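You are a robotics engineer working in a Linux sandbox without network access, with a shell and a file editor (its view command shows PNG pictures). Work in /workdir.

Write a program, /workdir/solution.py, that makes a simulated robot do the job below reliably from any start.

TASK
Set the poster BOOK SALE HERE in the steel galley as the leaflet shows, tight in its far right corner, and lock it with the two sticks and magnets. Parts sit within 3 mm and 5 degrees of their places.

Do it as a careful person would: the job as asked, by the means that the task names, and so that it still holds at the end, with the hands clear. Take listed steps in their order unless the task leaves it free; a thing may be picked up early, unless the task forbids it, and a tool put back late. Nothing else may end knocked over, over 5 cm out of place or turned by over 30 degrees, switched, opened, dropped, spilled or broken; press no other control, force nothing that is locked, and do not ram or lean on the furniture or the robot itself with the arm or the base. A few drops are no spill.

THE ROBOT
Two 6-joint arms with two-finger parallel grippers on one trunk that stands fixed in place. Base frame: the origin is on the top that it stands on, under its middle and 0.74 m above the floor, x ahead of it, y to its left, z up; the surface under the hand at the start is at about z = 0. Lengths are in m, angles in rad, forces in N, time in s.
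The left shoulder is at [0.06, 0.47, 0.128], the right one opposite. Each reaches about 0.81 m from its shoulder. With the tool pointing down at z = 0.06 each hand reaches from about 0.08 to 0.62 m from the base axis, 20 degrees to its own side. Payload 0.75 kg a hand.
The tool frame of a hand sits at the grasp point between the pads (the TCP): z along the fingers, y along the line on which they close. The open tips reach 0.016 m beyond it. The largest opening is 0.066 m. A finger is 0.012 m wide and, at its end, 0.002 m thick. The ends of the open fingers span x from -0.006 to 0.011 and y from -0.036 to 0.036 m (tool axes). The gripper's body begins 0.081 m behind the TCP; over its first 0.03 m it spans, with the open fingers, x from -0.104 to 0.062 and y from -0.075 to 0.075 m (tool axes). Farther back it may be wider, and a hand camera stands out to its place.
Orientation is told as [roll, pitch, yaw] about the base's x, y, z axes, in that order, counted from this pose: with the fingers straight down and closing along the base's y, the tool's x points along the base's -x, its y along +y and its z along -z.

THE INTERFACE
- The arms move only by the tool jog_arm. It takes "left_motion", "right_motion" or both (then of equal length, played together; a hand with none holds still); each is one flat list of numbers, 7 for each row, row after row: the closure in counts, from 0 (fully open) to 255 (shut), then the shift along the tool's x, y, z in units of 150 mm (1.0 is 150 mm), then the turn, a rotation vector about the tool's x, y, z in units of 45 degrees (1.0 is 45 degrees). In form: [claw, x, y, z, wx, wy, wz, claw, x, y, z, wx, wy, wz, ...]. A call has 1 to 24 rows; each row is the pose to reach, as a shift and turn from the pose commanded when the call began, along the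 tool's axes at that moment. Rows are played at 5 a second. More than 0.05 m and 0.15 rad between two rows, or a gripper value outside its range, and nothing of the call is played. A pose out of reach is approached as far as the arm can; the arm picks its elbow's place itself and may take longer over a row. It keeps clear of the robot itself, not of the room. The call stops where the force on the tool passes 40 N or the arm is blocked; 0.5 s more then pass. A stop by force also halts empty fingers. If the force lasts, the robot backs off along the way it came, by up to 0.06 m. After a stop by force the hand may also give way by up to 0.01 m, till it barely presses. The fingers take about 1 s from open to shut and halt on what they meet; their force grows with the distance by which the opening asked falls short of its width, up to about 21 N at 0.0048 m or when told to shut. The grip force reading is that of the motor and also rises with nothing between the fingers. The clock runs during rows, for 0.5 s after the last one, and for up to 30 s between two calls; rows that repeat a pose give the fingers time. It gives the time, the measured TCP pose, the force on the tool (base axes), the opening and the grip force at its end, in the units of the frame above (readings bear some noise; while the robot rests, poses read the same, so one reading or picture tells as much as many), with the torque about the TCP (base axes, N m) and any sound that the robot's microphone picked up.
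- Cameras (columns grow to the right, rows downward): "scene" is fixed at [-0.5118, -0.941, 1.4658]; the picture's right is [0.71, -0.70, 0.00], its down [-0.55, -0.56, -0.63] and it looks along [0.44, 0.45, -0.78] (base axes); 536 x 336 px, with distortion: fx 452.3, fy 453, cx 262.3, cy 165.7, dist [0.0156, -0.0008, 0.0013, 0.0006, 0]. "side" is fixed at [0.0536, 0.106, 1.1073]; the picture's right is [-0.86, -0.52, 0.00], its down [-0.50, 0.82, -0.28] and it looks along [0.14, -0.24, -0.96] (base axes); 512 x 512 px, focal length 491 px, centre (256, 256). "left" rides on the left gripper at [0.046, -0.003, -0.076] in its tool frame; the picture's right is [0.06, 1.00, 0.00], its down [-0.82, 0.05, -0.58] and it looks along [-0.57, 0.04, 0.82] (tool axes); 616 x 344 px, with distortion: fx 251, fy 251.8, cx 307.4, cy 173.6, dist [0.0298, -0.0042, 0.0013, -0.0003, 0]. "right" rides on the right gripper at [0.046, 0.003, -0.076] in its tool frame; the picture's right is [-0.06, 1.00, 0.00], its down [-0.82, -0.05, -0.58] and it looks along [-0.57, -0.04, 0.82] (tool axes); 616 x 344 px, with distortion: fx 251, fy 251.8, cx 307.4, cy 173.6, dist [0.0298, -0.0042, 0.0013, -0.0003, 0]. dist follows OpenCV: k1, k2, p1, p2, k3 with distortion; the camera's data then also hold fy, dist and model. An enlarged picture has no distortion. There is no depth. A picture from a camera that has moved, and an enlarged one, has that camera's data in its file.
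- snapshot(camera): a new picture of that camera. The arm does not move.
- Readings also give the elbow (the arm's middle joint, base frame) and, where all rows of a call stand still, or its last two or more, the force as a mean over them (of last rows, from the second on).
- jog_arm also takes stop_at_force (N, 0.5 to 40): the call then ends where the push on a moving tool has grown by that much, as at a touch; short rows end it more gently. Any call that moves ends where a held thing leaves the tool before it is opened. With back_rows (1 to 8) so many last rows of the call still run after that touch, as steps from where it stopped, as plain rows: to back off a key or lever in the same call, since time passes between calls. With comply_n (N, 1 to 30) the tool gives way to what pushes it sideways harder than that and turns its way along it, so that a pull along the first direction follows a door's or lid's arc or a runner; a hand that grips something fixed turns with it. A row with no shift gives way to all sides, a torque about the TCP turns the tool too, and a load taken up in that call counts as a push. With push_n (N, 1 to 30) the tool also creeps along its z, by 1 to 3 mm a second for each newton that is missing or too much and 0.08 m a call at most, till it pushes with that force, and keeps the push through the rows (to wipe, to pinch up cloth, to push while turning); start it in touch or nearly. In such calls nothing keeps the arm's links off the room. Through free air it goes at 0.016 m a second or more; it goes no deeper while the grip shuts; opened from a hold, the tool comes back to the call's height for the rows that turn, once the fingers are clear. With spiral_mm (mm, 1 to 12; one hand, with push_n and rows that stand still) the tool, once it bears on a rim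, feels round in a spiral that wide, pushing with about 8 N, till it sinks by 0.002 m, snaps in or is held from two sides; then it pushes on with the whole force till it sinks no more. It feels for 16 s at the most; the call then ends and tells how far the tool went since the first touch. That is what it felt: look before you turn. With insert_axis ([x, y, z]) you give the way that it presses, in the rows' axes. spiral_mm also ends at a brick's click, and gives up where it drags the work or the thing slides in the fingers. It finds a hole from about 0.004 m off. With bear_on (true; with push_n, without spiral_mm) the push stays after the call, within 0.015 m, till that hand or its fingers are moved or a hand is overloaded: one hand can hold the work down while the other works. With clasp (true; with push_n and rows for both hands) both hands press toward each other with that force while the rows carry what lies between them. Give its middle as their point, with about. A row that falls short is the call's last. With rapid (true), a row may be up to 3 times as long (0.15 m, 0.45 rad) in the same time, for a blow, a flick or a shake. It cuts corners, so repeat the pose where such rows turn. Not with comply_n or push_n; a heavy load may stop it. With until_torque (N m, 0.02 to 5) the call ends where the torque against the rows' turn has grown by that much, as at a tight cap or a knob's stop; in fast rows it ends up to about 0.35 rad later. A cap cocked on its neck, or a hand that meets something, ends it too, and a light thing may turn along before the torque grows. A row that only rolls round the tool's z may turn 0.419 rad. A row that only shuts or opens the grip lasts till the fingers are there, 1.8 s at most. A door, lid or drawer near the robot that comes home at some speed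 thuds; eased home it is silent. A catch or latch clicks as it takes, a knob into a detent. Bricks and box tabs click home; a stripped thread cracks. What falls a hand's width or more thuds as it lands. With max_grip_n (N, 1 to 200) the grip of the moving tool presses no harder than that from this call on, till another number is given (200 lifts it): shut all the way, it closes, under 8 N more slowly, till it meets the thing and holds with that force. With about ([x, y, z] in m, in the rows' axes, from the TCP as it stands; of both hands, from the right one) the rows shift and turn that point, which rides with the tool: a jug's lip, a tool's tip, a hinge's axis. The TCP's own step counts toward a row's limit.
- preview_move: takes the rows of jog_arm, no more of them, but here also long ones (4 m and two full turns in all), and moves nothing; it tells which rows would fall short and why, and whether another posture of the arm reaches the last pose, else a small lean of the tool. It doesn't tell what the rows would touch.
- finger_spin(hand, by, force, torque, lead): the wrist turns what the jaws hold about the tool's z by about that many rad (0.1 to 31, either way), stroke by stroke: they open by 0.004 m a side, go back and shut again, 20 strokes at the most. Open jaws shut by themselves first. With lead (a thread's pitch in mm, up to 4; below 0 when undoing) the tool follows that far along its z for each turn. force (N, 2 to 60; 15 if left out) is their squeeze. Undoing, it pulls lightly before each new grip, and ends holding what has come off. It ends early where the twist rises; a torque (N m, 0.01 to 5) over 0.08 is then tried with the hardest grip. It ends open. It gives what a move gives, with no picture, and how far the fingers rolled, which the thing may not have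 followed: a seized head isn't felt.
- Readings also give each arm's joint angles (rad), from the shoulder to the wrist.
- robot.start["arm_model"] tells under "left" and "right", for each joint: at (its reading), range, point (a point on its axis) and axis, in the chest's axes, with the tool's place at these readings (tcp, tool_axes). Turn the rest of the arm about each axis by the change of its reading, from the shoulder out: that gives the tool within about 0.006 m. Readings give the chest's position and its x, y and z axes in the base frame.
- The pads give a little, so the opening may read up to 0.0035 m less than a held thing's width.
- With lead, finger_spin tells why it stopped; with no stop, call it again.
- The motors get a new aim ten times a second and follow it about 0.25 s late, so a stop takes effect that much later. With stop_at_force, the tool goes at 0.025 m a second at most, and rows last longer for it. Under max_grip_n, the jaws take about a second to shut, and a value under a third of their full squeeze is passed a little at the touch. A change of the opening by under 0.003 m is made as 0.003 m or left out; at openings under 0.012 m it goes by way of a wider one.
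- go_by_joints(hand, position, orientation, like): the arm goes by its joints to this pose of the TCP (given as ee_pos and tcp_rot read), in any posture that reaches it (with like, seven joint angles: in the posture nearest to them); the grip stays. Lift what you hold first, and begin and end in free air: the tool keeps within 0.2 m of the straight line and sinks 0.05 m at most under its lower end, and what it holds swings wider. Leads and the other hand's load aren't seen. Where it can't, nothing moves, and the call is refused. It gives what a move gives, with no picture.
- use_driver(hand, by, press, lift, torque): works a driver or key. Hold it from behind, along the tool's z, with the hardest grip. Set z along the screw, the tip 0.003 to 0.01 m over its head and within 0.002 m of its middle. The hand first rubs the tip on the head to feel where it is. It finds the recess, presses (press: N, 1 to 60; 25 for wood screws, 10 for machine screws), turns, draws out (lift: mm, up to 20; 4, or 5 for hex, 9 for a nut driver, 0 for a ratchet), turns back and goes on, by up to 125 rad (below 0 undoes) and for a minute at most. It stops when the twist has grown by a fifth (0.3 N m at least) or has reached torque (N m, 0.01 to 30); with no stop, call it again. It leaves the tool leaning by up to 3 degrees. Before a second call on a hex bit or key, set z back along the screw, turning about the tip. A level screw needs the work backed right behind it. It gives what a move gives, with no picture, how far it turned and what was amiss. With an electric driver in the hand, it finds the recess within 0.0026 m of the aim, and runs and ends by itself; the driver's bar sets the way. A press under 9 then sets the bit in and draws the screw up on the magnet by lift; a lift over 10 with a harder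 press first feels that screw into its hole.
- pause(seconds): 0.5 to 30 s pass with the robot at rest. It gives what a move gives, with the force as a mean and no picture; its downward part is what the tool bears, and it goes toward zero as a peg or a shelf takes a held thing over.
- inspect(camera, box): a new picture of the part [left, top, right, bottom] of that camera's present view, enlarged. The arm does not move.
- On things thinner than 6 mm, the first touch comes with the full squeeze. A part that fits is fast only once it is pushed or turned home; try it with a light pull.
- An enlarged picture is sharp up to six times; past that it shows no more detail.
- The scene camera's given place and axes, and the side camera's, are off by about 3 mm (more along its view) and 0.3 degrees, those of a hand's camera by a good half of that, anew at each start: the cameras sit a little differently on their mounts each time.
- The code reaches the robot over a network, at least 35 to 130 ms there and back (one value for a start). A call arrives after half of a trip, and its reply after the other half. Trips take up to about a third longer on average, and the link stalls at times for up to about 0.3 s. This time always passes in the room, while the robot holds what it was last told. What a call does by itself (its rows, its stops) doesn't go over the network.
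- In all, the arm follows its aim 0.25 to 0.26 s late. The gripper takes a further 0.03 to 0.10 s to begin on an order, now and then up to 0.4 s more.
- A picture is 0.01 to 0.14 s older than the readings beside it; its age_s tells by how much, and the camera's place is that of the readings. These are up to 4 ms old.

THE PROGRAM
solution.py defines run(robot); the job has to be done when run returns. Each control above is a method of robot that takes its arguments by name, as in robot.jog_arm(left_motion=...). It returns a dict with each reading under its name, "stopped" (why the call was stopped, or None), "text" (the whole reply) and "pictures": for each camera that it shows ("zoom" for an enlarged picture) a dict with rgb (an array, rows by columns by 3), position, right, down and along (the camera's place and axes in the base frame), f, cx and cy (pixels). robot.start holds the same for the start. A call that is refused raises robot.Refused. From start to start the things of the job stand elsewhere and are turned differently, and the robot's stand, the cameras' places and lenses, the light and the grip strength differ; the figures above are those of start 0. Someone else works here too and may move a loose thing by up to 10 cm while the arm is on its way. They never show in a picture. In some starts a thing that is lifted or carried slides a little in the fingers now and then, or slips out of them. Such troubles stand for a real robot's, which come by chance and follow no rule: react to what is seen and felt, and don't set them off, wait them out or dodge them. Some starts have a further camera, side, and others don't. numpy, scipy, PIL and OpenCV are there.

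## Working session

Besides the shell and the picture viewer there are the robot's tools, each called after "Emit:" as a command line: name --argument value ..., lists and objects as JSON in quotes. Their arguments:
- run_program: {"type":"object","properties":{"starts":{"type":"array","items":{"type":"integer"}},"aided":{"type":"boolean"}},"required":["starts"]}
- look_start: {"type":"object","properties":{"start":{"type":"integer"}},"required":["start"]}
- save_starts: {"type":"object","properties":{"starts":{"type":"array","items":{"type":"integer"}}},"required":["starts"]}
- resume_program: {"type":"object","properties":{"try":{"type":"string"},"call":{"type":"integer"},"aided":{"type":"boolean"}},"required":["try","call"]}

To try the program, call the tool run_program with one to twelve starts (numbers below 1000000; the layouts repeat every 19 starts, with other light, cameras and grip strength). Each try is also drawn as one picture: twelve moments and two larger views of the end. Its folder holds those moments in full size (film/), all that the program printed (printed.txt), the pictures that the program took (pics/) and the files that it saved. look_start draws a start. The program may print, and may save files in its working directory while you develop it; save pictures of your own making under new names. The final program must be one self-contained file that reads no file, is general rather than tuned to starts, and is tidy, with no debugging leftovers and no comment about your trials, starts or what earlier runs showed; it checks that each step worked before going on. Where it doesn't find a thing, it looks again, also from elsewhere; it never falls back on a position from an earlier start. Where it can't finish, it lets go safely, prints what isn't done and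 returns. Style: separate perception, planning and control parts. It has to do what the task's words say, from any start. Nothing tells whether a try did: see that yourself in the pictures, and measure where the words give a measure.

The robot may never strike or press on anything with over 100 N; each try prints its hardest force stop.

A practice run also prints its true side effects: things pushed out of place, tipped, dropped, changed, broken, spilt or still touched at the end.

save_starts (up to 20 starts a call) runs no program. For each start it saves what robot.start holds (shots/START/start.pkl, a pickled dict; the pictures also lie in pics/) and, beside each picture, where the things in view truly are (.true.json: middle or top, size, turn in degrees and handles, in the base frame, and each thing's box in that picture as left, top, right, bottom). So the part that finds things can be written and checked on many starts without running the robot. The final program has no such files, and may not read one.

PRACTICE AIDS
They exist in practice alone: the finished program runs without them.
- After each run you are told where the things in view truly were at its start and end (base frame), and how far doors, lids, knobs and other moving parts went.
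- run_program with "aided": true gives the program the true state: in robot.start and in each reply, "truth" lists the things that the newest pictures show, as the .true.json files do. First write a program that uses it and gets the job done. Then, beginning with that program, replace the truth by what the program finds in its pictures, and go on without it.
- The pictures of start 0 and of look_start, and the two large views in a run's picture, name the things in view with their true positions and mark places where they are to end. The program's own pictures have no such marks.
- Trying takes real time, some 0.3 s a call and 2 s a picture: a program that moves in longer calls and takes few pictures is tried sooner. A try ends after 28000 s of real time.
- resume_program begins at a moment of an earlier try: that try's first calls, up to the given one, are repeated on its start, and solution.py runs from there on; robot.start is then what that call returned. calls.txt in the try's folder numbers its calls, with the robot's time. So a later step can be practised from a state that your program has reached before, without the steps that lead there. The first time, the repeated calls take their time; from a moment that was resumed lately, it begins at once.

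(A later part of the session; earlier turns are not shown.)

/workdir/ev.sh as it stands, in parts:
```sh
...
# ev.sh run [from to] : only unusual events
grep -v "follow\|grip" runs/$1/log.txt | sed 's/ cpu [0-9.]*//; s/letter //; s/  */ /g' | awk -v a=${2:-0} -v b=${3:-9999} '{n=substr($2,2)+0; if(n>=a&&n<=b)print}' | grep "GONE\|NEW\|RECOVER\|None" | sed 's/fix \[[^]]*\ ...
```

View /workdir/runs/014_start9/film.png

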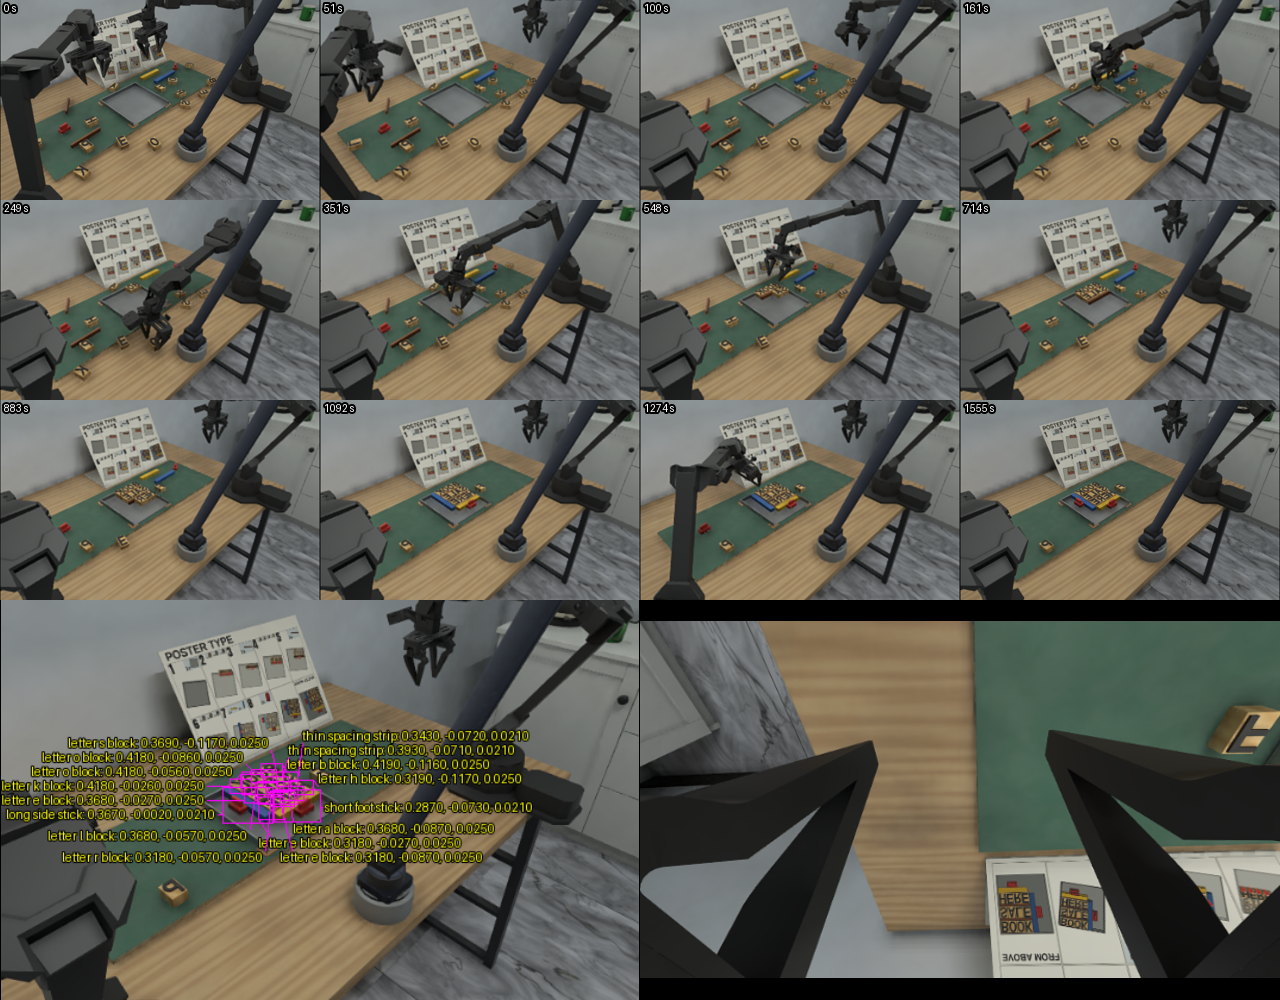

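```bash
cd /workdir; sed -n 640,950p runs/014_start9/log.txt | grep -v "follow\|grip" | sed 's/ cpu [0-9.]*//; s/ t[0-9]*\]/]/; s/letter //; s/  */ /g' | cut -c1-230
```

```text
[629 p137] look r fix [ 0.3 -0.9 -1. ] 0.4 | E -0.5 -0.5 0.4 s0.91; foot 0.3 -0.6 0.2 s1.00; side 0.1 0.9 -0.0 s0.65;
[629 p137] plan the strip after SALE LOOK right cost 0.6
[631 p138] look r fix [ 0.3 -1.1 -0.2] 0.1 | E -0.3 -0.3 0.2 s0.86; foot -0.0 -0.7 -0.1 s0.78; side 0.1 0.9 -0.0 s0.65;
[631 p138] plan the side stick LOOK right cost 0.6
[633 p139] look r fix [ 0.3 -1. -0.3] 0.2 | E -0.3 -0.3 0.2 s0.86; foot -0.0 -0.5 -0.1 s0.88; side 0.0 -0.3 0.1 s0.93;
[633 p139] plan the foot magnet FETCH right cost 0.8 magnet(421 -395 23 y123 t0 s0.88 b0.0) w 8 gap 32 lean -0
[635 p140] look r fix [ 2. -2. -1.5] 0.3 | E -0.3 -0.3 0.2 s0.86; foot -0.0 -0.5 -0.1 s0.88; side 0.0 -0.3 0.1 s0.93;
[635 p140] plan the foot magnet FETCH right cost 0.0 magnet(420 -395 23 y123 t0 s0.80 b0.0) w 8 gap 32 lean -0
[641 p141] look r fix [ 0.9 -0.8 -0.1] 0.2 load [-1. 0. -0.4] [0.2 0.9 0.2] s0.71 | E -0.3 -2.7 0.2 s0.85; foot 0.3 -0.5 0.2 s0.61; side 0.0 -0.3 0.1 s0.93;
[649 p142] look r fix [ 0.8 -1.4 -0.3] 0.5 | foot 0.3 0.5 -0.1 s0.80; side 0.0 -0.3 0.1 s0.93; magn -0.0 1.8 -0.2 s0.78;
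[649 p142] plan 4 (E) of HERE LOOK left cost 0.7
[652 p143] look l fix [-1.2 1.1 -0.5] 0.2 | foot 0.2 0.4 -0.0 s0.85; side -0.1 -0.1 -0.1 s0.94; magn -0.1 1.8 -0.2 s0.69;
[652 p143] plan the foot magnet FETCH right cost 2.8 magnet(268 -70 27 y90 t0 s0.69 b0.0) w 8 gap 16 lean -0
[655 p144] look r fix [-1.2 0. -0. ] 0.5 | foot 0.3 0.2 -0.1 s0.78; side -0.1 -0.1 -0.1 s0.90; magn 0.1 2.5 -0.1 s0.80;
[655 p144] plan the foot magnet FETCH right cost 2.1 magnet(268 -69 27 y90 t0 s0.80 b0.0) w 8 gap 16 lean -0
[661 p145] look r fix [-1.4 -0.7 0.1] 0.5 load [-2.9 0. -0.9] [ 0. 0.1 -0.2] s0.65 | E -0.0 -0.0 0.2 s0.95; foot 0.5 0.2 -0.1 s0.61; side -0.1 -0.1 -0.1 s0.90;
[670 p146] look r fix [-1.3 -0.2 -0.1] 0.5 | foot 0.5 2.7 -0.2 s0.82; side -5.5 0.8 -0.4 s0.92; magn 0.1 4.9 0.1 s0.81;
[670 p146] plan the foot stick LOOK right cost 0.7
[672 p147] look r fix [-1.3 -0.2 -0.2] 0.4 | foot 0.4 2.9 -0.1 s0.93; side -6.1 0.8 -0.8 s0.96; magn -0.1 4.8 -0.0 s0.78;
[672 p147] plan the foot stick LOOK right cost 0.7
[674 p148] look r fix [-0.9 -0.1 -0.4] 0.4 | foot 0.3 3.1 -0.1 s0.97; side -6.2 0.9 -1.1 s0.71; magn -0.3 4.7 0.0 s0.75;
[674 p148] plan the foot stick LOOK left cost 0.7
[677 p149] look l fix [-0.9 0.8 -1.1] 0.3 | foot 0.2 3.2 -0.1 s0.98; side -6.2 1.0 -1.1 s0.74; magn -0.4 4.7 0.0 s0.79;
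[677 p149] plan the foot stick PUSH left cost 24.0 [-0. -1. 0.] gap 0 lean 22 ['foot stick']
[680 p150] look l fix [-1.4 0.4 -0.5] 0.1 | foot 0.2 3.3 -0.1 s0.84; side -6.0 1.4 -0.7 s0.85; magn -0.4 4.4 0.0 s0.87;
[680 p150] plan the foot stick PUSH left cost 21.9 [-0. -1. 0.] gap 0 lean 22 ['foot stick']
[686 p151] look l fix [-1.4 0.2 -0.6] 0.1 | foot 0.1 -0.2 0.3 s0.90; side -3.1 1.2 0.1 s0.87; magn -0.5 2.8 0.4 s0.85;
[686 p151] plan the side stick LOOK left cost 0.7
[689 p152] look l fix [-1.2 0.6 -0.2] 0.2 | foot 0.1 -0.2 0.3 s0.90; side -2.7 1.3 -0.1 s0.95; magn -0.5 2.8 0.4 s0.85;
[689 p152] plan the side stick LOOK right cost 0.7
[692 p153] look r fix [ 0.3 -1.4 -0.3] 0.2 | foot 0.1 -0.2 0.3 s0.90; side -2.6 1.0 -0.1 s0.79; magn -0.5 2.8 0.4 s0.85;
[692 p153] plan the side stick LOOK right cost 0.8
[695 p154] look r fix [-1.2 -1.1 0.2] 0.4 | foot 0.2 0.0 0.3 s0.90; side -2.6 0.9 -0.0 s0.85; magn -0.6 2.9 0.3 s0.82;
[695 p154] plan the side stick PUSH right cost 1.8 [ 1. -0. 0.] gap 0 lean 26 ['side stick']
[698 p155] look r fix [-0.4 0.9 0.8] 0.3 | foot 0.1 0.0 0.2 s0.47; side -2.6 0.9 -0.0 s0.85; magn -0.3 2.9 0.3 s0.75;
[698 p155] plan the side stick PUSH right cost 1.0 [ 1. -0. 0.] gap 0 lean 26 ['side stick']
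[704 p156] look r fix [-0.3 1.2 0.6] 0.3 | foot -0.1 0.0 0.2 s0.48; side -0.6 0.6 -0.3 s0.83; magn -0.0 3.1 0.3 s0.72;
[704 p156] plan the strip after SALE LOOK left cost 0.7
[707 p157] look l fix [-1.4 0.2 -0.7] 0.2 | foot 0.1 -0.3 -0.1 s0.99; side -0.3 0.9 -0.3 s0.86; magn -0.2 3.2 0.3 s0.87;
[707 p157] plan the foot magnet FETCH right cost 2.9 magnet(268 -68 27 y90 t0 s0.87 b0.0) w 8 gap 16 lean -0
[710 p158] look r fix [-1.3 -0.3 -0.1] 0.4 | foot 0.5 -0.5 -0.1 s0.79; side -0.3 0.9 -0.3 s0.86; magn 0.1 4.7 0.0 s0.78;
[710 p158] plan the foot magnet FETCH right cost 2.0 magnet(268 -67 27 y90 t0 s0.78 b0.0) w 8 gap 16 lean -0
[717 p159] look r fix [-0.6 0.7 0.5] 0.6 load [-0.5 0.1 -1.2] [ 0.3 0.9 -0.4] s0.63 | E -0.1 0.8 -0.3 s0.92; foot 0.5 -0.5 -0.1 s0.36; side -0.3 0.9 -0.3 s0.86;
[720 p159] RECOVER "something is in the hand's way"
[723 p160] look r fix [-0.7 0.8 0.3] 0.5 load [-0.3 -0.1 -0.3] [ 0.2 1.6 -0.4] s0.58 | E -0.1 0.8 -0.3 s0.92; foot 0.5 -0.5 -0.1 s0.30; side -0.3 0.9 -0.3 s0.86;
[730 p161] look r fix [-1.2 0.7 -0.2] 0.4 | foot 0.5 0.1 -0.1 s0.81; side -0.6 0.9 -0.3 s0.91; magn 0.1 2.7 0.0 s0.76;
[730 p161] plan the foot magnet FETCH right cost 2.1 magnet(268 -69 27 y90 t0 s0.76 b0.0) w 8 gap 16 lean -0
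[736 p162] look r fix [-0.7 1. -0. ] 0.5 load [-2. 0.1 -1.1] [-0.1 0.5 -0.4] s0.60 | E -0.0 1.4 0.2 s0.94; foot 0.7 0.1 -0.0 s0.64; side -0.6 0.9 -0.3 s0.91;
[743 p163] look r fix [-0.7 0.2 -0.1] 0.4 | foot 0.5 4.5 -0.1 s0.79; side -1.5 1.9 -0.9 s0.77; magn 0.1 2.6 0.1 s0.84;
[743 p163] plan 4 (K) of BOOK LOOK left cost 0.7
[746 p164] look l fix [-0.7 0.2 -0.7] 0.3 | foot 0.5 4.8 -0.0 s0.94; side -2.4 2.9 0.2 s0.56; magn 0.1 2.6 0.1 s0.74;
[746 p164] plan 4 (E) of HERE LOOK left cost 0.7
[748 p165] look l fix [-0.8 0.9 -0.3] 0.2 | foot 0.3 5.1 0.0 s0.88; side -3.3 6.0 -1.8 s0.84; magn 0.0 2.5 0.2 s0.67;
[748 p165] plan 3 (R) of HERE LOOK left cost 0.2
[750 p166] look l fix [-0.9 1.1 -0.7] 0.3 | foot 0.1 5.3 -0.0 s0.76; side -3.3 5.9 -1.9 s0.94; magn -0.2 2.4 0.2 s0.80;
[750 p166] plan 3 (R) of HERE LOOK right cost 0.7
[753 p167] look r fix [ 0.8 0.7 -0.8] 0.2 | foot -0.2 5.3 0.1 s0.73; side -3.3 5.8 -2.0 s0.83; magn -0.2 2.4 0.2 s0.80;
[753 p167] plan 3 (R) of HERE LOOK right cost 0.7
[755 p168] look r fix [ 1. -0.6 -0.2] 0.3 | foot -0.1 5.3 0.1 s0.74; side -3.3 5.8 -2.0 s0.83; magn -0.2 2.4 0.2 s0.81;
[755 p168] plan 2 (E) of HERE LOOK right cost 0.2
[757 p169] look r fix [ 0.9 -0.8 -0.4] 0.3 | foot -0.1 5.4 0.0 s0.76; side -3.3 5.8 -2.0 s0.83; magn -0.4 2.4 0.1 s0.71;
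[757 p169] plan 2 (E) of HERE LOOK right cost 0.7
[759 p170] look r fix [ 0.6 0.5 -1.1] 0.1 | foot -0.2 5.3 -0.0 s0.64; side -3.3 5.8 -2.1 s0.86; magn -0.4 2.4 0.1 s0.71;
[759 p170] plan 2 (E) of HERE LOOK left cost 0.7
[762 p171] look l fix [-1.1 0.9 -0.8] 0.2 | foot -0.2 5.4 -0.1 s0.81; side -3.4 5.8 -2.1 s0.95; magn -0.5 2.4 0.1 s0.85;
[762 p171] plan 2 (E) of HERE PUSH left cost 0.8 [-0. -1. 0.] gap 46 lean 26 ['E', 'side stick']
[765 p172] look l fix [-0.6 0.7 -0.2] 0.1 | foot -0.2 5.4 -0.1 s0.84; side -3.4 5.8 -2.1 s0.93; magn -0.5 2.3 0.1 s0.84;
[765 p172] plan 2 (E) of HERE PUSH left cost 0.0 [-0. -1. 0.] gap 46 lean 26 ['E', 'side stick']
[771 p173] look l fix [-0.6 2.5 -0.1] 0.1 | foot -0.1 3.8 0.0 s0.88; side -3.2 1.4 0.2 s0.91; magn -0.8 1.5 0.0 s0.87;
[771 p173] plan 3 (O) of BOOK LOOK right cost 0.7
[774 p174] look r fix [ 0.6 -0.2 -0.6] 0.5 | foot 0.0 2.5 -0.0 s0.99; side -3.2 1.4 0.2 s0.91; magn -0.9 1.6 0.0 s0.77;
[774 p174] plan the strip after SALE LOOK right cost 0.6
[776 p175] look r fix [ 0.6 -0.8 -0.1] 0.2 | foot 0.1 2.1 0.1 s0.99; side -3.2 1.4 0.2 s0.91; magn -1.2 2.0 0.1 s0.62;
[776 p175] plan the foot stick LOOK right cost 0.4
[778 p176] look r fix [ 0.7 -0.6 0.1] 0.3 | foot 0.1 2.0 0.0 s0.96; side -3.2 1.4 0.2 s0.91; magn -0.6 2.3 0.1 s0.77;
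[778 p176] plan the foot stick LOOK right cost 0.7
[780 p177] look r fix [ 0.3 0.6 -0.6] 0.2 | foot -0.0 1.8 -0.0 s0.96; side -3.3 1.3 0.4 s0.75; magn -0.7 2.3 0.0 s0.78;
[780 p177] plan the side stick LOOK left cost 0.7
[783 p178] look l fix [-0.7 1.2 -0.1] 0.1 | foot -0.0 1.8 -0.0 s0.96; side -3.2 0.6 -0.0 s0.87; magn -0.7 2.3 0.0 s0.78;
[783 p178] plan the side stick LOOK right cost 0.7
[786 p179] look r fix [ 0.7 -0.8 -0.1] 0.3 | foot -0.0 1.8 -0.0 s0.96; side -3.2 0.3 0.1 s0.98; magn -0.7 2.3 0.0 s0.78;
[786 p179] plan the side stick LOOK right cost 0.8
[789 p180] look r fix [-0.7 -0.6 0.1] 0.4 | foot -0.0 1.8 0.0 s0.86; side -3.1 0.2 0.2 s0.95; magn -0.7 2.3 0.0 s0.76;
[789 p180] plan the side stick PUSH right cost 5.3 [ 1. -0. 0.] gap 0 lean 22 ['side stick']
[792 p181] look r fix [0.2 1.6 0.5] 0.1 | foot -0.1 1.8 -0.0 s0.54; side -3.1 0.2 0.2 s0.89; magn -0.6 2.2 0.1 s0.79;
[792 p181] plan the side stick PUSH right cost 4.7 [ 1. -0. 0.] gap 0 lean 22 ['side stick']
[798 p182] look r fix [0. 1.6 0.6] 0.1 | foot -0.4 1.8 -0.1 s0.57; side -0.9 0.1 0.0 s0.85; magn -0.3 1.9 0.1 s0.73;
[798 p182] plan the foot magnet FETCH right cost 2.8 magnet(268 -69 27 y90 t0 s0.73 b0.0) w 8 gap 16 lean -0
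[800 p183] look r fix [-1.1 0.4 -0.4] 0.4 | foot 0.5 1.4 -0.0 s0.79; side -0.7 -0.0 0.0 s0.89; magn 0.0 2.6 0.1 s0.82;
[800 p183] plan the foot magnet FETCH right cost 2.0 magnet(268 -69 27 y90 t0 s0.82 b0.0) w 8 gap 16 lean -0
[806 p184] look r fix [-0.5 1.4 0.1] 0.5 load [-0.6 -0. 0.6] [-0.6 0.5 0.1] s0.70 | E -0.1 0.0 -0.2 s0.92; foot 0.6 1.4 -0.1 s0.69; side -0.7 -0.0 0.0 s0.89;
[814 p185] look r fix [-0.9 1.6 -0.4] 0.4 | foot 0.5 2.0 -0.1 s0.80; side -2.2 -0.0 -0.0 s0.93; magn 0.1 1.1 0.0 s0.80;
[814 p185] plan the foot stick LOOK right cost 0.7
[816 p186] look r fix [-0.9 1.7 -0.3] 0.4 | foot 0.4 2.2 -0.1 s0.94; side -3.4 -0.0 -0.2 s0.87; magn -0.1 1.0 -0.0 s0.81;
[816 p186] plan the foot stick LOOK right cost 0.7
[818 p187] look r fix [-0.6 1.5 -0.3] 0.4 | foot 0.3 2.3 -0.1 s0.96; side -4.2 0.1 -0.4 s0.75; magn -0.2 0.8 0.0 s0.77;
[818 p187] plan the foot stick LOOK left cost 0.7
[821 p188] look l fix [-1. 2.4 -1.1] 0.3 | foot 0.3 2.3 -0.0 s0.95; side -4.6 0.2 -0.5 s0.80; magn -0.4 0.8 0.0 s0.82;
[821 p188] plan the foot stick PUSH left cost 14.7 [-0. -1. 0.] gap 0 lean 26 ['foot stick']
[824 p189] look l fix [-0.7 2.2 -0.2] 0.2 | foot 0.2 2.4 -0.0 s0.85; side -4.9 0.6 -0.2 s0.86; magn -0.4 0.5 0.1 s0.85;
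[824 p189] plan the foot stick PUSH left cost 16.3 [-0. -1. 0.] gap 0 lean 26 ['foot stick']
[830 p190] look l fix [-1. 1.9 -0.5] 0.1 | foot 0.2 -0.0 0.3 s0.89; side -2.8 0.4 0.2 s0.84; magn -0.5 -1.3 0.4 s0.86;
[830 p190] plan the side stick LOOK left cost 0.7
[833 p191] look l fix [-0.4 2.1 -0.3] 0.2 | foot 0.2 -0.0 0.3 s0.89; side -2.5 0.3 -0.2 s0.84; magn -0.5 -1.3 0.4 s0.86;
[833 p191] plan the side magnet FETCH left cost 1.1 magnet(393 261 23 y97 t0 s0.86 b0.0) w 8 gap 32 lean -14
[835 p192] look l fix [ 0.2 2.2 -0.4] 0.1 | foot 0.2 -0.0 0.3 s0.89; side -2.5 0.3 -0.2 s0.84; magn -0.5 -1.3 0.4 s0.86;
[835 p192] plan the side magnet FETCH left cost 0.4 magnet(393 259 23 y97 t0 s0.94 b0.0) w 8 gap 32 lean -14
[842 p193] look l fix [-0.7 1.4 -0.6] 0.3 load [ 0.9 0.1 -2.5] [-0.5 1.5 0.1] s0.84 | foot 0.2 -0.0 0.3 s0.89; side -2.5 0.3 -0.2 s0.84; magn -0.5 -1.3 0.4 s0.86;
[849 p194] look l fix [-0.9 1.5 -1. ] 0.3 | side -2.3 -0.0 -0.3 s0.75; magn -0.6 -1.3 0.4 s0.87; magn 2.3 0.2 -0.3 s0.76;
[849 p194] plan the strip after SALE LOOK left cost 0.7
[852 p195] look l fix [-0.8 2.1 -0.7] 0.2 | side -2.3 0.1 -0.3 s0.75; magn -0.8 -1.0 0.4 s0.75; magn 2.3 0.3 -0.3 s0.79;
[852 p195] plan the side magnet FETCH left cost 4.3 magnet(373 21 27 y180 t0 s0.79 b0.0) w 8 gap 16 lean -7
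[855 p196] look l fix [-0.7 1.4 -0.6] 0.2 | side -2.2 0.1 -0.3 s0.78; magn -0.8 -1.0 0.4 s0.78; magn 2.2 0.4 -0.4 s0.76;
[855 p196] plan the side magnet FETCH left cost 3.5 magnet(373 21 27 y180 t0 s0.76 b0.0) w 8 gap 16 lean -7
[863 p197] look l fix [-0.8 0.9 -0.7] 0.2 load [-1.1 -0.1 -1.8] [-0.3 1.6 0. ] s0.76 | foot 0.2 -0.1 -0.1 s0.95; side -2.2 0.2 -0.3 s0.86; magn -0.8 -1.0 0.4 s0.78;
[872 p198] look l fix [-0.1 0.8 -0.7] 0.3 | side -2.0 0.1 -0.2 s0.77; magn -0.8 -1.0 0.4 s0.81; magn 1.2 0.4 -0.7 s0.81;
[872 p198] plan the strip after SALE LOOK left cost 0.7
[875 p199] look l fix [-0.6 1.8 -0.7] 0.3 | side -2.1 0.1 -0.2 s0.79; magn -1.0 -0.8 0.3 s0.81; magn 1.2 0.5 -0.6 s0.89;
[875 p199] plan 1 (B) of BOOK LOOK right cost 0.7
[875 p199] plan 1 (B) of BOOK LOOK right cost 0.7
[878 p200] look r fix [ 0.4 -0. -1.3] 0.8 | side -2.1 0.1 -0.2 s0.79; magn -1.1 -0.7 0.3 s0.74; magn 1.2 0.5 -0.6 s0.89;
[878 p200] plan 3 (O) of BOOK LOOK right cost 0.4
[880 p201] look r fix [ 0.4 -0.5 -0.8] 0.6 | side -2.1 0.1 -0.2 s0.79; magn -1.2 -0.6 0.3 s0.87; magn 1.2 0.5 -0.6 s0.89;
[880 p201] plan the strip after SALE LOOK right cost 0.6
[882 p202] look r fix [ 0.7 -0.5 -0.4] 0.3 | side -2.1 0.1 -0.2 s0.79; magn -1.5 0.1 0.2 s0.76; magn 1.2 0.5 -0.6 s0.89;
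[882 p202] plan the side stick LOOK right cost 0.6
[884 p203] look r fix [ 1. -0.6 -0.1] 0.4 | side -2.2 -0.2 0.2 s0.99; magn -1.5 0.1 0.2 s0.76; magn 1.6 0.4 0.0 s0.84;
[884 p203] plan the foot magnet LOOK right cost 0.7
[886 p204] look r fix [ 0.3 1.1 -0.7] 0.5 | side -2.2 -0.1 0.2 s0.57; magn -0.3 0.4 0.1 s0.75; magn 1.6 0.4 0.0 s0.84;
[886 p204] plan None None
[886 p204] RECOVER "something is in the hand's way"
```

```bash
cd /workdir; for r in 15 17 18 21 33; do echo == $r; n=$(grep -n "plan the foot magnet" runs/014_start$r/log.txt | head -1 | cut -d: -f1); tail -n +$n runs/014_start$r/log.txt | grep -v "follow\|grip" | sed 's/ cpu [0-9.]*//; s/ t[0-9]*\]/]/; s/letter //; s/  */ /g; s/fix \[[^]]*\] [0-9.]* //' | grep -v "LOOK" | cut -c1-170 | head -22; done
```

```text
== 15
[496 p120] plan the foot magnet FETCH right cost 0.8 magnet(462 -420 23 y60 t0 s0.78 b0.0) w 8 gap 32 lean -0
[498 p121] look r | E -0.2 -0.4 0.1 s0.94; foot 0.1 -0.3 0.1 s0.91; side 0.1 -0.3 0.0 s0.97;
[498 p121] plan the foot magnet FETCH right cost 0.1 magnet(463 -420 23 y57 t0 s0.90 b0.0) w 8 gap 32 lean -0
[504 p122] look r load [ 1.6 0. -1.1] [ 0.8 1.1 -0.7] s0.70 | E -0.2 -0.4 0.1 s0.94; foot 0.4 -0.3 -0.3 s0.61; side 0.1 -0.3 0.0 s0.97;
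[511 p123] look r | foot 0.3 0.1 -0.5 s0.75; side 0.1 -0.3 0.0 s0.97; magn -0.2 2.1 -0.1 s0.72;
[511 p123] plan the foot magnet FETCH right cost 2.1 magnet(263 -69 27 y89 t0 s0.72 b0.0) w 8 gap 16 lean -0
[517 p124] look r load [ 2.5 -0. -1.4] [ 0.5 1.1 -0.3] s0.73 | E -0.1 0.6 -0.1 s0.94; foot 0.4 0.1 -0.7 s0.68; side 0.1 -0.3 0.0 s0.97;
[524 p125] look r | foot 0.0 0.3 -0.3 s0.79; side 0.1 -0.3 0.0 s0.97; magn -0.2 0.2 -0.3 s0.74;
[524 p125] plan the side magnet FETCH left cost 1.1 magnet(483 279 23 y145 t0 s0.89 b0.0) w 8 gap 32 lean -7
[527 p126] look l | foot 0.0 0.3 -0.3 s0.79; side 0.1 -0.3 0.0 s0.97; magn -0.2 0.2 -0.3 s0.74;
[527 p126] plan the side magnet FETCH left cost 0.3 magnet(482 279 23 y145 t0 s0.86 b0.0) w 8 gap 32 lean -7
[533 p127] look l load [-0.1 0.1 -0.4] [-0.3 2. -0. ] s0.78 | foot 0.0 0.3 -0.3 s0.79; side 0.1 -0.3 0.0 s0.97; magn -0.2 0.2 -0.3 s0.74;
[542 p128] look l | side 0.1 -0.1 0.0 s0.77; magn -0.2 0.1 -0.3 s0.81; magn 1.0 0.4 -0.6 s0.78;
[546 p129] look r | side 0.1 -0.1 0.0 s0.77; magn -0.4 0.1 -0.3 s0.86; magn 1.0 0.4 -0.6 s0.78;
[548 p130] look r | side 0.1 -0.1 0.0 s0.77; magn -0.5 0.1 -0.2 s0.73; magn 1.0 0.4 -0.6 s0.78;
[550 p131] look r | side 0.1 -0.1 0.0 s0.77; magn -0.7 0.1 -0.2 s0.83; magn 1.0 0.4 -0.6 s0.78;
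[552 p132] look r | side 0.1 -0.3 0.1 s0.96; magn -0.7 0.1 -0.2 s0.83; magn 1.7 0.3 -0.2 s0.79;
[555 p133] look r | side 0.1 -0.3 0.1 s0.96; magn 0.1 -0.7 -0.2 s0.74; magn 1.7 0.3 -0.2 s0.79;
[555 p133] plan None None
[555 p133] RECOVER None
== 17
[529 p135] plan the foot magnet FETCH right cost 0.8 magnet(475 -288 23 y87 t0 s0.90 b0.0) w 8 gap 32 lean -0
[532 p136] look r | E 0.0 -0.6 -0.0 s0.87; foot 0.3 -0.8 -0.0 s1.00; side 0.2 -0.5 -0.1 s0.98;
[532 p136] plan the foot magnet FETCH right cost 0.0 magnet(475 -285 23 y87 t0 s0.89 b0.0) w 8 gap 32 lean -0
[538 p137] look r load [-0.6 0.2 -1.3] [ 0.4 0.5 -0.9] s0.61 | E 0.0 -0.6 -0.0 s0.87; foot 0.7 -0.8 -0.9 s0.71; side 0.2 -0.5 -0.1 s0.98;
[545 p138] look r | foot 0.2 -0.1 -0.4 s0.79; side 0.1 -0.5 -0.1 s0.89; magn -0.2 -1.6 -0.7 s0.71;
[545 p138] plan the foot magnet FETCH right cost 2.1 magnet(271 -76 27 y89 t0 s0.71 b0.0) w 8 gap 16 lean -0
[552 p139] look r load [-1.4 -0. -0.9] [ 0.4 0.1 -0.3] s0.73 | E -0.2 0.2 -0.2 s0.95; foot 0.4 -0.0 -0.7 s0.61; side 0.1 -0.5 -0.1 s0.89;
[559 p140] look r | foot -0.0 0.2 -0.3 s0.76; side -0.0 -0.4 -0.2 s0.92; magn -0.4 -0.9 -0.1 s0.76;
[559 p140] plan the side magnet FETCH left cost 1.1 magnet(515 290 24 y72 t1 s0.78 b0.0) w 8 gap 32 lean -14
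[562 p141] look l | foot -0.0 0.2 -0.3 s0.76; side -0.0 -0.4 -0.2 s0.92; magn -0.4 -0.9 -0.1 s0.76;
[562 p141] plan the side magnet FETCH left cost 0.4 magnet(513 288 25 y72 t1 s0.88 b0.0) w 8 gap 32 lean -14
[569 p142] look l load [-0.5 0. -0. ] [ 0.3 -0.3 -0.1] s0.90 | foot -0.0 0.2 -0.3 s0.76; side -0.0 -0.9 -0.6 s0.78; magn -0.4 -0.9 -0.1 s0.76;
[571 p142] RECOVER 'stopped in row 5 (left hand): the force on the tool passed its limit at 40 N (the readings are from after the stop); the commanded pose is now the mea
[576 p143] look l load [ 1.2 -0.1 -0.2] [ 0.4 0.2 -0.2] s0.87 | foot -0.0 0.2 -0.3 s0.76; side -0.0 -1.0 -0.8 s0.68; magn -0.4 -0.9 -0.1 s0.76;
[585 p144] look l | side -0.6 -0.6 -0.4 s0.78; magn -0.4 -1.0 -0.1 s0.73; magn 0.3 0.0 0.2 s0.88;
[589 p145] look r | side -0.6 -0.6 -0.4 s0.78; magn -0.7 -1.1 -0.0 s0.76; magn 0.3 0.0 0.2 s0.88;
[591 p146] look r | side -0.6 -0.6 -0.4 s0.78; magn -0.8 -1.1 -0.0 s0.74; magn 0.3 0.0 0.2 s0.88;
[593 p147] look r | side -0.6 -0.6 -0.4 s0.78; magn -0.9 -1.1 -0.0 s0.82; magn 0.3 0.0 0.2 s0.88;
[595 p148] look r | side -0.4 -0.5 -0.1 s0.93; magn -0.9 -1.1 -0.0 s0.82; magn 0.9 0.1 -0.2 s0.82;
[598 p149] look r | side -0.4 -0.5 -0.1 s0.93; magn -0.2 -2.0 -0.1 s0.78; magn 0.9 0.1 -0.2 s0.82;
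[598 p149] plan None None
[598 p149] RECOVER 'stopped in row 5 (left hand): the force on the tool passed its limit at 40 N (the readings are from after the stop); the commanded pose is now the mea
== 18
[490 p117] plan the foot magnet FETCH right cost 0.8 magnet(468 -460 22 y46 t14 s0.90 b0.0) w 8 gap 32 lean -0
[492 p118] look r | E -0.1 -0.6 0.0 s0.89; foot 0.2 -0.7 0.0 s1.00; side 0.2 -0.5 -0.1 s0.96;
[492 p118] plan the foot magnet FETCH right cost 0.1 magnet(467 -460 23 y45 t17 s0.78 b0.0) w 8 gap 32 lean -0
[498 p119] look r load [-2.3 -0.2 -0.7] [ 0.1 1.3 -0. ] s0.77 | E -0.1 -0.6 0.0 s0.89; foot 0.5 -0.7 -0.9 s0.60; side 0.2 -0.5 -0.1 s0.96;
[505 p120] look r | foot 0.3 -0.3 -0.5 s0.80; side 0.2 -0.5 -0.1 s0.96; magn 0.1 -1.6 0.0 s0.78;
[505 p120] plan the foot magnet FETCH right cost 2.2 magnet(271 -72 27 y91 t0 s0.78 b0.0) w 8 gap 16 lean -0
[512 p121] look r load [-3.2 0.1 -1. ] [ 0.6 1.6 -1.2] s0.67 | E -0.2 0.2 0.0 s0.96; foot 0.4 -0.2 -0.7 s0.70; side 0.2 -0.5 -0.1 s0.96;
[521 p122] look r | foot 0.2 0.1 -0.3 s0.84; side 0.2 -0.5 -0.1 s0.96; magn -0.1 0.3 0.1 s0.77;
[521 p122] plan the side magnet FETCH left cost 1.1 magnet(390 270 23 y61 t0 s0.95 b0.0) w 8 gap 32 lean -14
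[524 p123] look l | foot 0.2 0.1 -0.3 s0.84; side 0.2 -0.5 -0.1 s0.96; magn -0.1 0.3 0.1 s0.77;
[524 p123] plan the side magnet FETCH left cost 0.3 magnet(390 271 23 y61 t0 s0.85 b0.0) w 8 gap 32 lean -14
[531 p124] look l load [ 0.1 0.1 -1.9] [-0.4 -0.9 -0. ] s0.89 | foot 0.2 0.1 -0.3 s0.84; side 0.2 0.2 -0.3 s0.74; magn -0.1 0.3 0.1 s0.77;
[538 p125] look l | side 0.1 -0.3 -0.1 s0.80; magn -0.1 0.2 0.1 s0.78; magn 1.4 -0.1 0.3 s0.81;
[542 p126] look r | side 0.1 -0.3 -0.1 s0.80; magn -0.3 0.2 0.2 s0.77; magn 1.4 -0.1 0.3 s0.81;
[544 p127] look r | side 0.1 -0.3 -0.1 s0.80; magn -0.4 0.2 0.2 s0.72; magn 1.4 -0.1 0.3 s0.81;
[546 p128] look r | side 0.1 -0.3 -0.1 s0.80; magn -0.6 0.2 0.2 s0.83; magn 1.4 -0.1 0.3 s0.81;
[548 p129] look r | side 0.1 -0.7 -0.1 s0.95; magn -0.6 0.2 0.2 s0.83; magn 1.9 -0.1 -0.2 s0.81;
[551 p130] look r | side 0.1 -0.6 -0.1 s0.83; magn 0.2 -0.8 -0.0 s0.83; magn 1.9 -0.1 -0.2 s0.81;
[551 p130] plan None None
[551 p130] RECOVER None
== 21
[521 p125] plan the foot magnet FETCH left cost 0.8 magnet(445 404 23 y2 t0 s0.71 b0.0) w 8 gap 32 lean -0
[523 p126] look l | E -0.4 0.1 0.1 s0.92; foot -0.0 -0.1 0.0 s1.00; side -0.0 0.2 -0.1 s0.67;
[523 p126] plan the foot magnet FETCH left cost 0.0 magnet(445 406 23 y2 t0 s0.85 b0.0) w 8 gap 32 lean -0
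[529 p127] look l load [ 0.5 0. -1. ] [ 0.1 0.5 -0.5] s0.71 | E -0.4 0.1 0.1 s0.92; foot 0.2 -0.1 -0.1 s0.52; side -0.0 0.2 -0.1 s0.67;
[537 p128] look l | foot 0.2 -0.2 -0.0 s0.88; side -0.0 0.2 -0.1 s0.67; magn -0.1 -1.3 0.0 s0.81;
[537 p128] plan the side magnet RELAY right cost 4.6 magnet(375 -342 24 y-49 t1 s0.80 b0.0) w 8 gap 32 lean -0
[540 p129] look r | foot 0.2 -0.2 -0.0 s0.88; side -0.0 0.2 -0.1 s0.67; magn -0.1 -1.3 0.0 s0.81;
[540 p129] plan the side magnet RELAY right cost 8.2 magnet(377 -343 24 y-49 t1 s0.91 b0.0) w 8 gap 32 lean -0
[546 p130] look r load [ 1.6 -0.2 -0.5] [-0.6 1.4 -0.3] s0.82 | foot 0.1 -0.2 -0.0 s0.82; side -0.0 0.2 -0.1 s0.67; magn -0.1 -1.2 -0.1 s0.74;
[553 p131] look r | foot -0.0 -0.4 0.0 s0.89; side -0.0 0.2 -0.1 s0.67; magn 0.1 -1.0 -0.3 s0.70;
[553 p131] plan the side magnet FETCH left cost 5.2 magnet(251 -89 23 y0 t0 s0.87 b0.0) w 8 gap 32 lean -28
[557 p132] look l | foot 0.1 -0.2 0.0 s0.71; side -0.0 0.2 -0.1 s0.67; magn 0.2 -1.0 -0.0 s0.71;
[557 p132] plan the side magnet FETCH left cost 4.6 magnet(251 -89 23 y-0 t0 s0.95 b0.0) w 8 gap 32 lean -28
[565 p133] look l load [0.6 0.1 0.4] [ 0.2 -0.4 -0.1] s0.86 | foot 0.1 -0.2 0.0 s0.71; side 0.1 -0.5 0.2 s0.67; magn 0.2 -1.0 -0.0 s0.71;
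[573 p134] look l | side -0.1 -0.2 -0.0 s0.84; magn 0.2 -1.0 -0.0 s0.83; magn 4.2 0.0 0.3 s0.87;
[577 p135] look r | side -0.1 -0.2 -0.0 s0.84; magn -0.1 -1.1 -0.0 s0.83; magn 4.2 0.0 0.3 s0.87;
[577 p135] plan the side magnet FETCH left cost 3.1 magnet(370 122 27 y1 t0 s0.87 b0.0) w 8 gap 16 lean -0
[581 p136] look l | side -0.2 -0.3 0.0 s0.74; magn -0.1 -1.1 -0.0 s0.73; magn 3.9 0.1 -0.4 s0.75;
[581 p136] plan the side magnet FETCH left cost 2.2 magnet(370 122 27 y0 t0 s0.75 b0.0) w 8 gap 16 lean -0
[587 p137] look l load [ 0.3 0.2 -1.4] [-0.3 1.5 -0.1] s0.81 | foot 0.2 -0.3 -0.0 s0.98; side -0.2 -0.3 0.2 s0.64; magn -0.1 -1.1 -0.0 s0.73;
[594 p138] look l | side -0.2 -0.4 -0.1 s0.76; magn -0.1 -1.1 -0.0 s0.69; magn -0.7 0.3 -1.1 s0.70;
[598 p139] look r | side -0.2 -0.4 -0.1 s0.76; magn -0.4 -1.3 -0.0 s0.91; magn -0.7 0.3 -1.1 s0.70;
== 33
[604 p149] plan the foot magnet FETCH right cost 0.8 magnet(381 -454 25 y175 t1 s0.92 b0.0) w 8 gap 32 lean -0
[606 p150] look r | E -0.1 -0.5 0.3 s0.85; foot 0.3 -0.2 0.0 s0.93; side -0.0 -0.3 0.1 s0.97;
[606 p150] plan the foot magnet FETCH right cost 0.1 magnet(381 -454 24 y173 t0 s0.86 b0.0) w 8 gap 32 lean -0
[612 p151] look r load [ 0.4 0.3 -0.3] [0.4 0.8 0.2] s0.66 | E -0.2 -0.5 0.3 s0.93; foot 0.8 -0.2 0.2 s0.71; side -0.0 -0.3 0.1 s0.97;
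[619 p152] look r | foot 0.3 0.2 0.1 s0.73; side -0.0 -0.3 0.1 s0.97; magn -1.2 1.0 0.6 s0.65;
[619 p152] plan the foot magnet PUSH right cost 0.8 [ 1. -0. 0.] gap 26 lean 26 ['magnet']
[621 p153] look r | foot 0.3 0.1 0.0 s0.52; side 0.0 -0.3 0.1 s1.00; magn -1.2 1.0 0.6 s0.62;
[621 p153] plan the foot magnet PUSH right cost 0.1 [ 1. -0. 0.] gap 26 lean 26 ['magnet']
[624 p153] RECOVER 'stopped in row 5 (right hand): the force on the tool passed its limit at 40 N (the readings are from after the stop); the commanded pose is now the me
[628 p154] look r | foot 0.2 0.3 -0.1 s0.47; side 0.1 -0.3 -0.0 s0.91; magn -0.8 1.4 0.4 s0.63;
[631 p155] look r | foot 0.2 0.6 -0.0 s0.64; side 0.1 -0.3 -0.0 s0.91; magn 0.3 3.7 0.0 s0.89;
[631 p155] plan the foot magnet FETCH right cost 3.5 magnet(268 -69 27 y90 t0 s0.89 b0.0) w 8 gap 16 lean -0
[634 p156] look r | foot 0.3 0.4 0.0 s0.87; side 0.1 -0.3 -0.0 s0.91; magn 0.1 3.5 -0.1 s0.80;
[634 p156] plan the foot magnet FETCH right cost 2.2 magnet(267 -69 27 y89 t0 s0.80 b0.0) w 8 gap 16 lean -0
[640 p157] look r load [-0.1 0.2 -0.6] [0.4 2.6 0.1] s0.64 | E -0.2 0.5 -0.1 s0.99; foot 0.3 0.3 0.1 s0.65; side 0.1 -0.3 -0.0 s0.91;
[647 p158] look r | foot 0.1 -0.1 -0.1 s0.87; side 0.1 -0.3 -0.0 s0.91; magn -0.1 0.2 -0.2 s0.79;
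[647 p158] plan the side magnet FETCH left cost 1.1 magnet(384 367 24 y76 t19 s0.65 b0.0) w 8 gap 32 lean -14
[650 p159] look l | foot 0.1 -0.1 -0.1 s0.87; side 0.1 -0.3 -0.0 s0.91; magn -0.1 0.2 -0.2 s0.79;
[650 p159] plan the side magnet FETCH left cost 0.3 magnet(385 367 25 y76 t19 s0.78 b0.0) w 8 gap 32 lean -14
[657 p160] look l load [2. 0.1 0.3] [ 0.2 0.9 -0.2] s0.90 | foot 0.1 -0.1 -0.1 s0.87; side 0.1 0.9 -0.5 s0.89; magn -0.1 0.2 -0.2 s0.79;
[664 p161] look l | side 0.1 0.2 -0.1 s0.76; magn -0.2 0.2 -0.2 s0.71; magn 0.7 0.2 0.3 s0.81;
[669 p162] look r | side 0.1 0.1 -0.1 s0.97; magn -0.5 0.5 -0.2 s0.80; magn 1.2 1.9 -0.3 s0.73;
```

```bash
cd /workdir; cat fc.py; python fc.py 014_start9 655 672 | cut -c1-200; python fc.py 014_start9 730 744 | cut -c1-200
```

```text
# fc.py run a b : forces and sounds of calls a..b
from dv import *
import re
start,calls=load_calls('runs/'+sys.argv[1])
for i in range(int(sys.argv[2]),int(sys.argv[3])+1):
    n,kw,r=calls[i-1]
    if isinstance(r,str) or n=='snapshot': print(i,n); continue
    h='left' if 'left_motion' in kw or kw.get('hand')=='left' else 'right'
    rows=np.reshape(kw.get(h+'_motion',[]),(-1,7))
    print(i,n,h[0],'rows',len(rows),'pos',np.array(r[h+'_ee_pos'])*1e3,'F',r[h+'_ft_force'],'T',r[h+'_wrist_torque'],[l for l in r['text'].split('\n') if re.search('sound|heard|click|thud|stopped',l)])
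655 snapshot
656 jog_arm r rows 5 pos [266.3 -64.   73.9] F [0.8, 1.0, 0.0] T [-0.15, 0.06, 0.02] []
657 jog_arm r rows 5 pos [267.1 -63.4  48.3] F [-0.9, -2.0, -2.5] T [0.16, -0.08, -0.03] []
658 jog_arm r rows 1 pos [264.3 -63.1  49. ] F [-3.0, -0.2, -0.6] T [-0.24, 0.24, -0.05] []
659 jog_arm r rows 6 pos [265.7 -62.5  94.2] F [3.3, 5.3, 0.4] T [-0.25, 0.13, -0.01] []
660 jog_arm r rows 4 pos [259.6 -64.8  91.5] F [-0.2, 0.2, -2.8] T [0.32, -0.14, -0.02] []
661 snapshot
662 jog_arm r rows 5 pos [259.4 -65.4  71.6] F [3.3, 6.1, -0.4] T [-0.04, 0.04, 0.03] []
663 jog_arm r rows 5 pos [259.3 -66.2  52.1] F [-1.9, -2.8, -2.2] T [-0.05, -0.03, 0.01] []
664 jog_arm r rows 4 pos [258.8 -65.7  51.9] F [-1.8, -3.4, -3.5] T [0.31, -0.14, -0.01] []
665 jog_arm r rows 3 pos [259.6 -64.8  52. ] F [3.0, 7.0, 0.4] T [-0.31, 0.11, 0.05] []
666 jog_arm r rows 7 pos [264.8 -64.2  48.9] F [-0.8, 2.0, 1.2] T [-0.21, 0.34, -0.07] []
667 jog_arm r rows 1 pos [267.7 -64.   48.9] F [1.9, 4.5, 0.3] T [-0.25, 0.2, -0.09] []
668 jog_arm r rows 6 pos [267.7 -63.4  96.5] F [1.9, 4.5, 0.9] T [-0.05, 0.03, -0.03] []
669 jog_arm r rows 1 pos [267.7 -63.5  96.5] F [2.5, 4.5, 0.1] T [-0.05, 0.01, -0.04] []
670 snapshot
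671 jog_arm r rows 5 pos [286.  -46.8 100.7] F [-6.0, -7.5, -4.4] T [0.31, -0.17, -0.03] []
672 snapshot
730 snapshot
731 jog_arm r rows 5 pos [268.5 -63.2  71.9] F [2.7, 5.3, -0.5] T [0.13, -0.05, -0.01] []
732 jog_arm r rows 5 pos [268.  -65.2  47.6] F [-0.9, -0.6, -1.6] T [0.07, -0.03, -0.02] []
733 jog_arm r rows 1 pos [264.3 -63.8  47.9] F [-1.7, -0.1, 0.0] T [-0.07, 0.18, -0.08] []
734 jog_arm r rows 6 pos [266.3 -64.   95.4] F [-2.3, -3.5, -3.6] T [0.27, -0.16, 0.02] []
735 jog_arm r rows 4 pos [259.9 -66.5  90. ] F [0.0, -0.5, -3.8] T [0.26, -0.1, 0.05] []
736 snapshot
737 jog_arm r rows 5 pos [259.4 -66.2  72.8] F [-2.3, -5.3, -3.6] T [0.25, -0.12, -0.02] []
738 jog_arm r rows 5 pos [260.  -66.6  52. ] F [0.4, 0.4, -2.8] T [0.29, -0.16, 0.03] []
739 jog_arm r rows 8 pos [264.4 -66.1  47.7] F [-4.0, 0.2, 2.5] T [-0.44, 0.17, -0.04] []
740 jog_arm r rows 1 pos [267.8 -67.4  48. ] F [-5.0, -7.5, -1.1] T [0.01, 0.03, 0.01] []
741 jog_arm r rows 6 pos [267.1 -68.6  96.8] F [1.5, 3.4, -0.3] T [-0.15, 0.06, 0.04] []
742 jog_arm r rows 1 pos [267.  -68.5  96.9] F [1.5, 0.9, -1.5] T [0.05, -0.05, 0.04] []
743 snapshot
744 jog_arm r rows 18 pos [ 265.6 -466.5  204.2] F [5.2, 1.3, 5.2] T [0.01, 0.34, -0.02] []
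```

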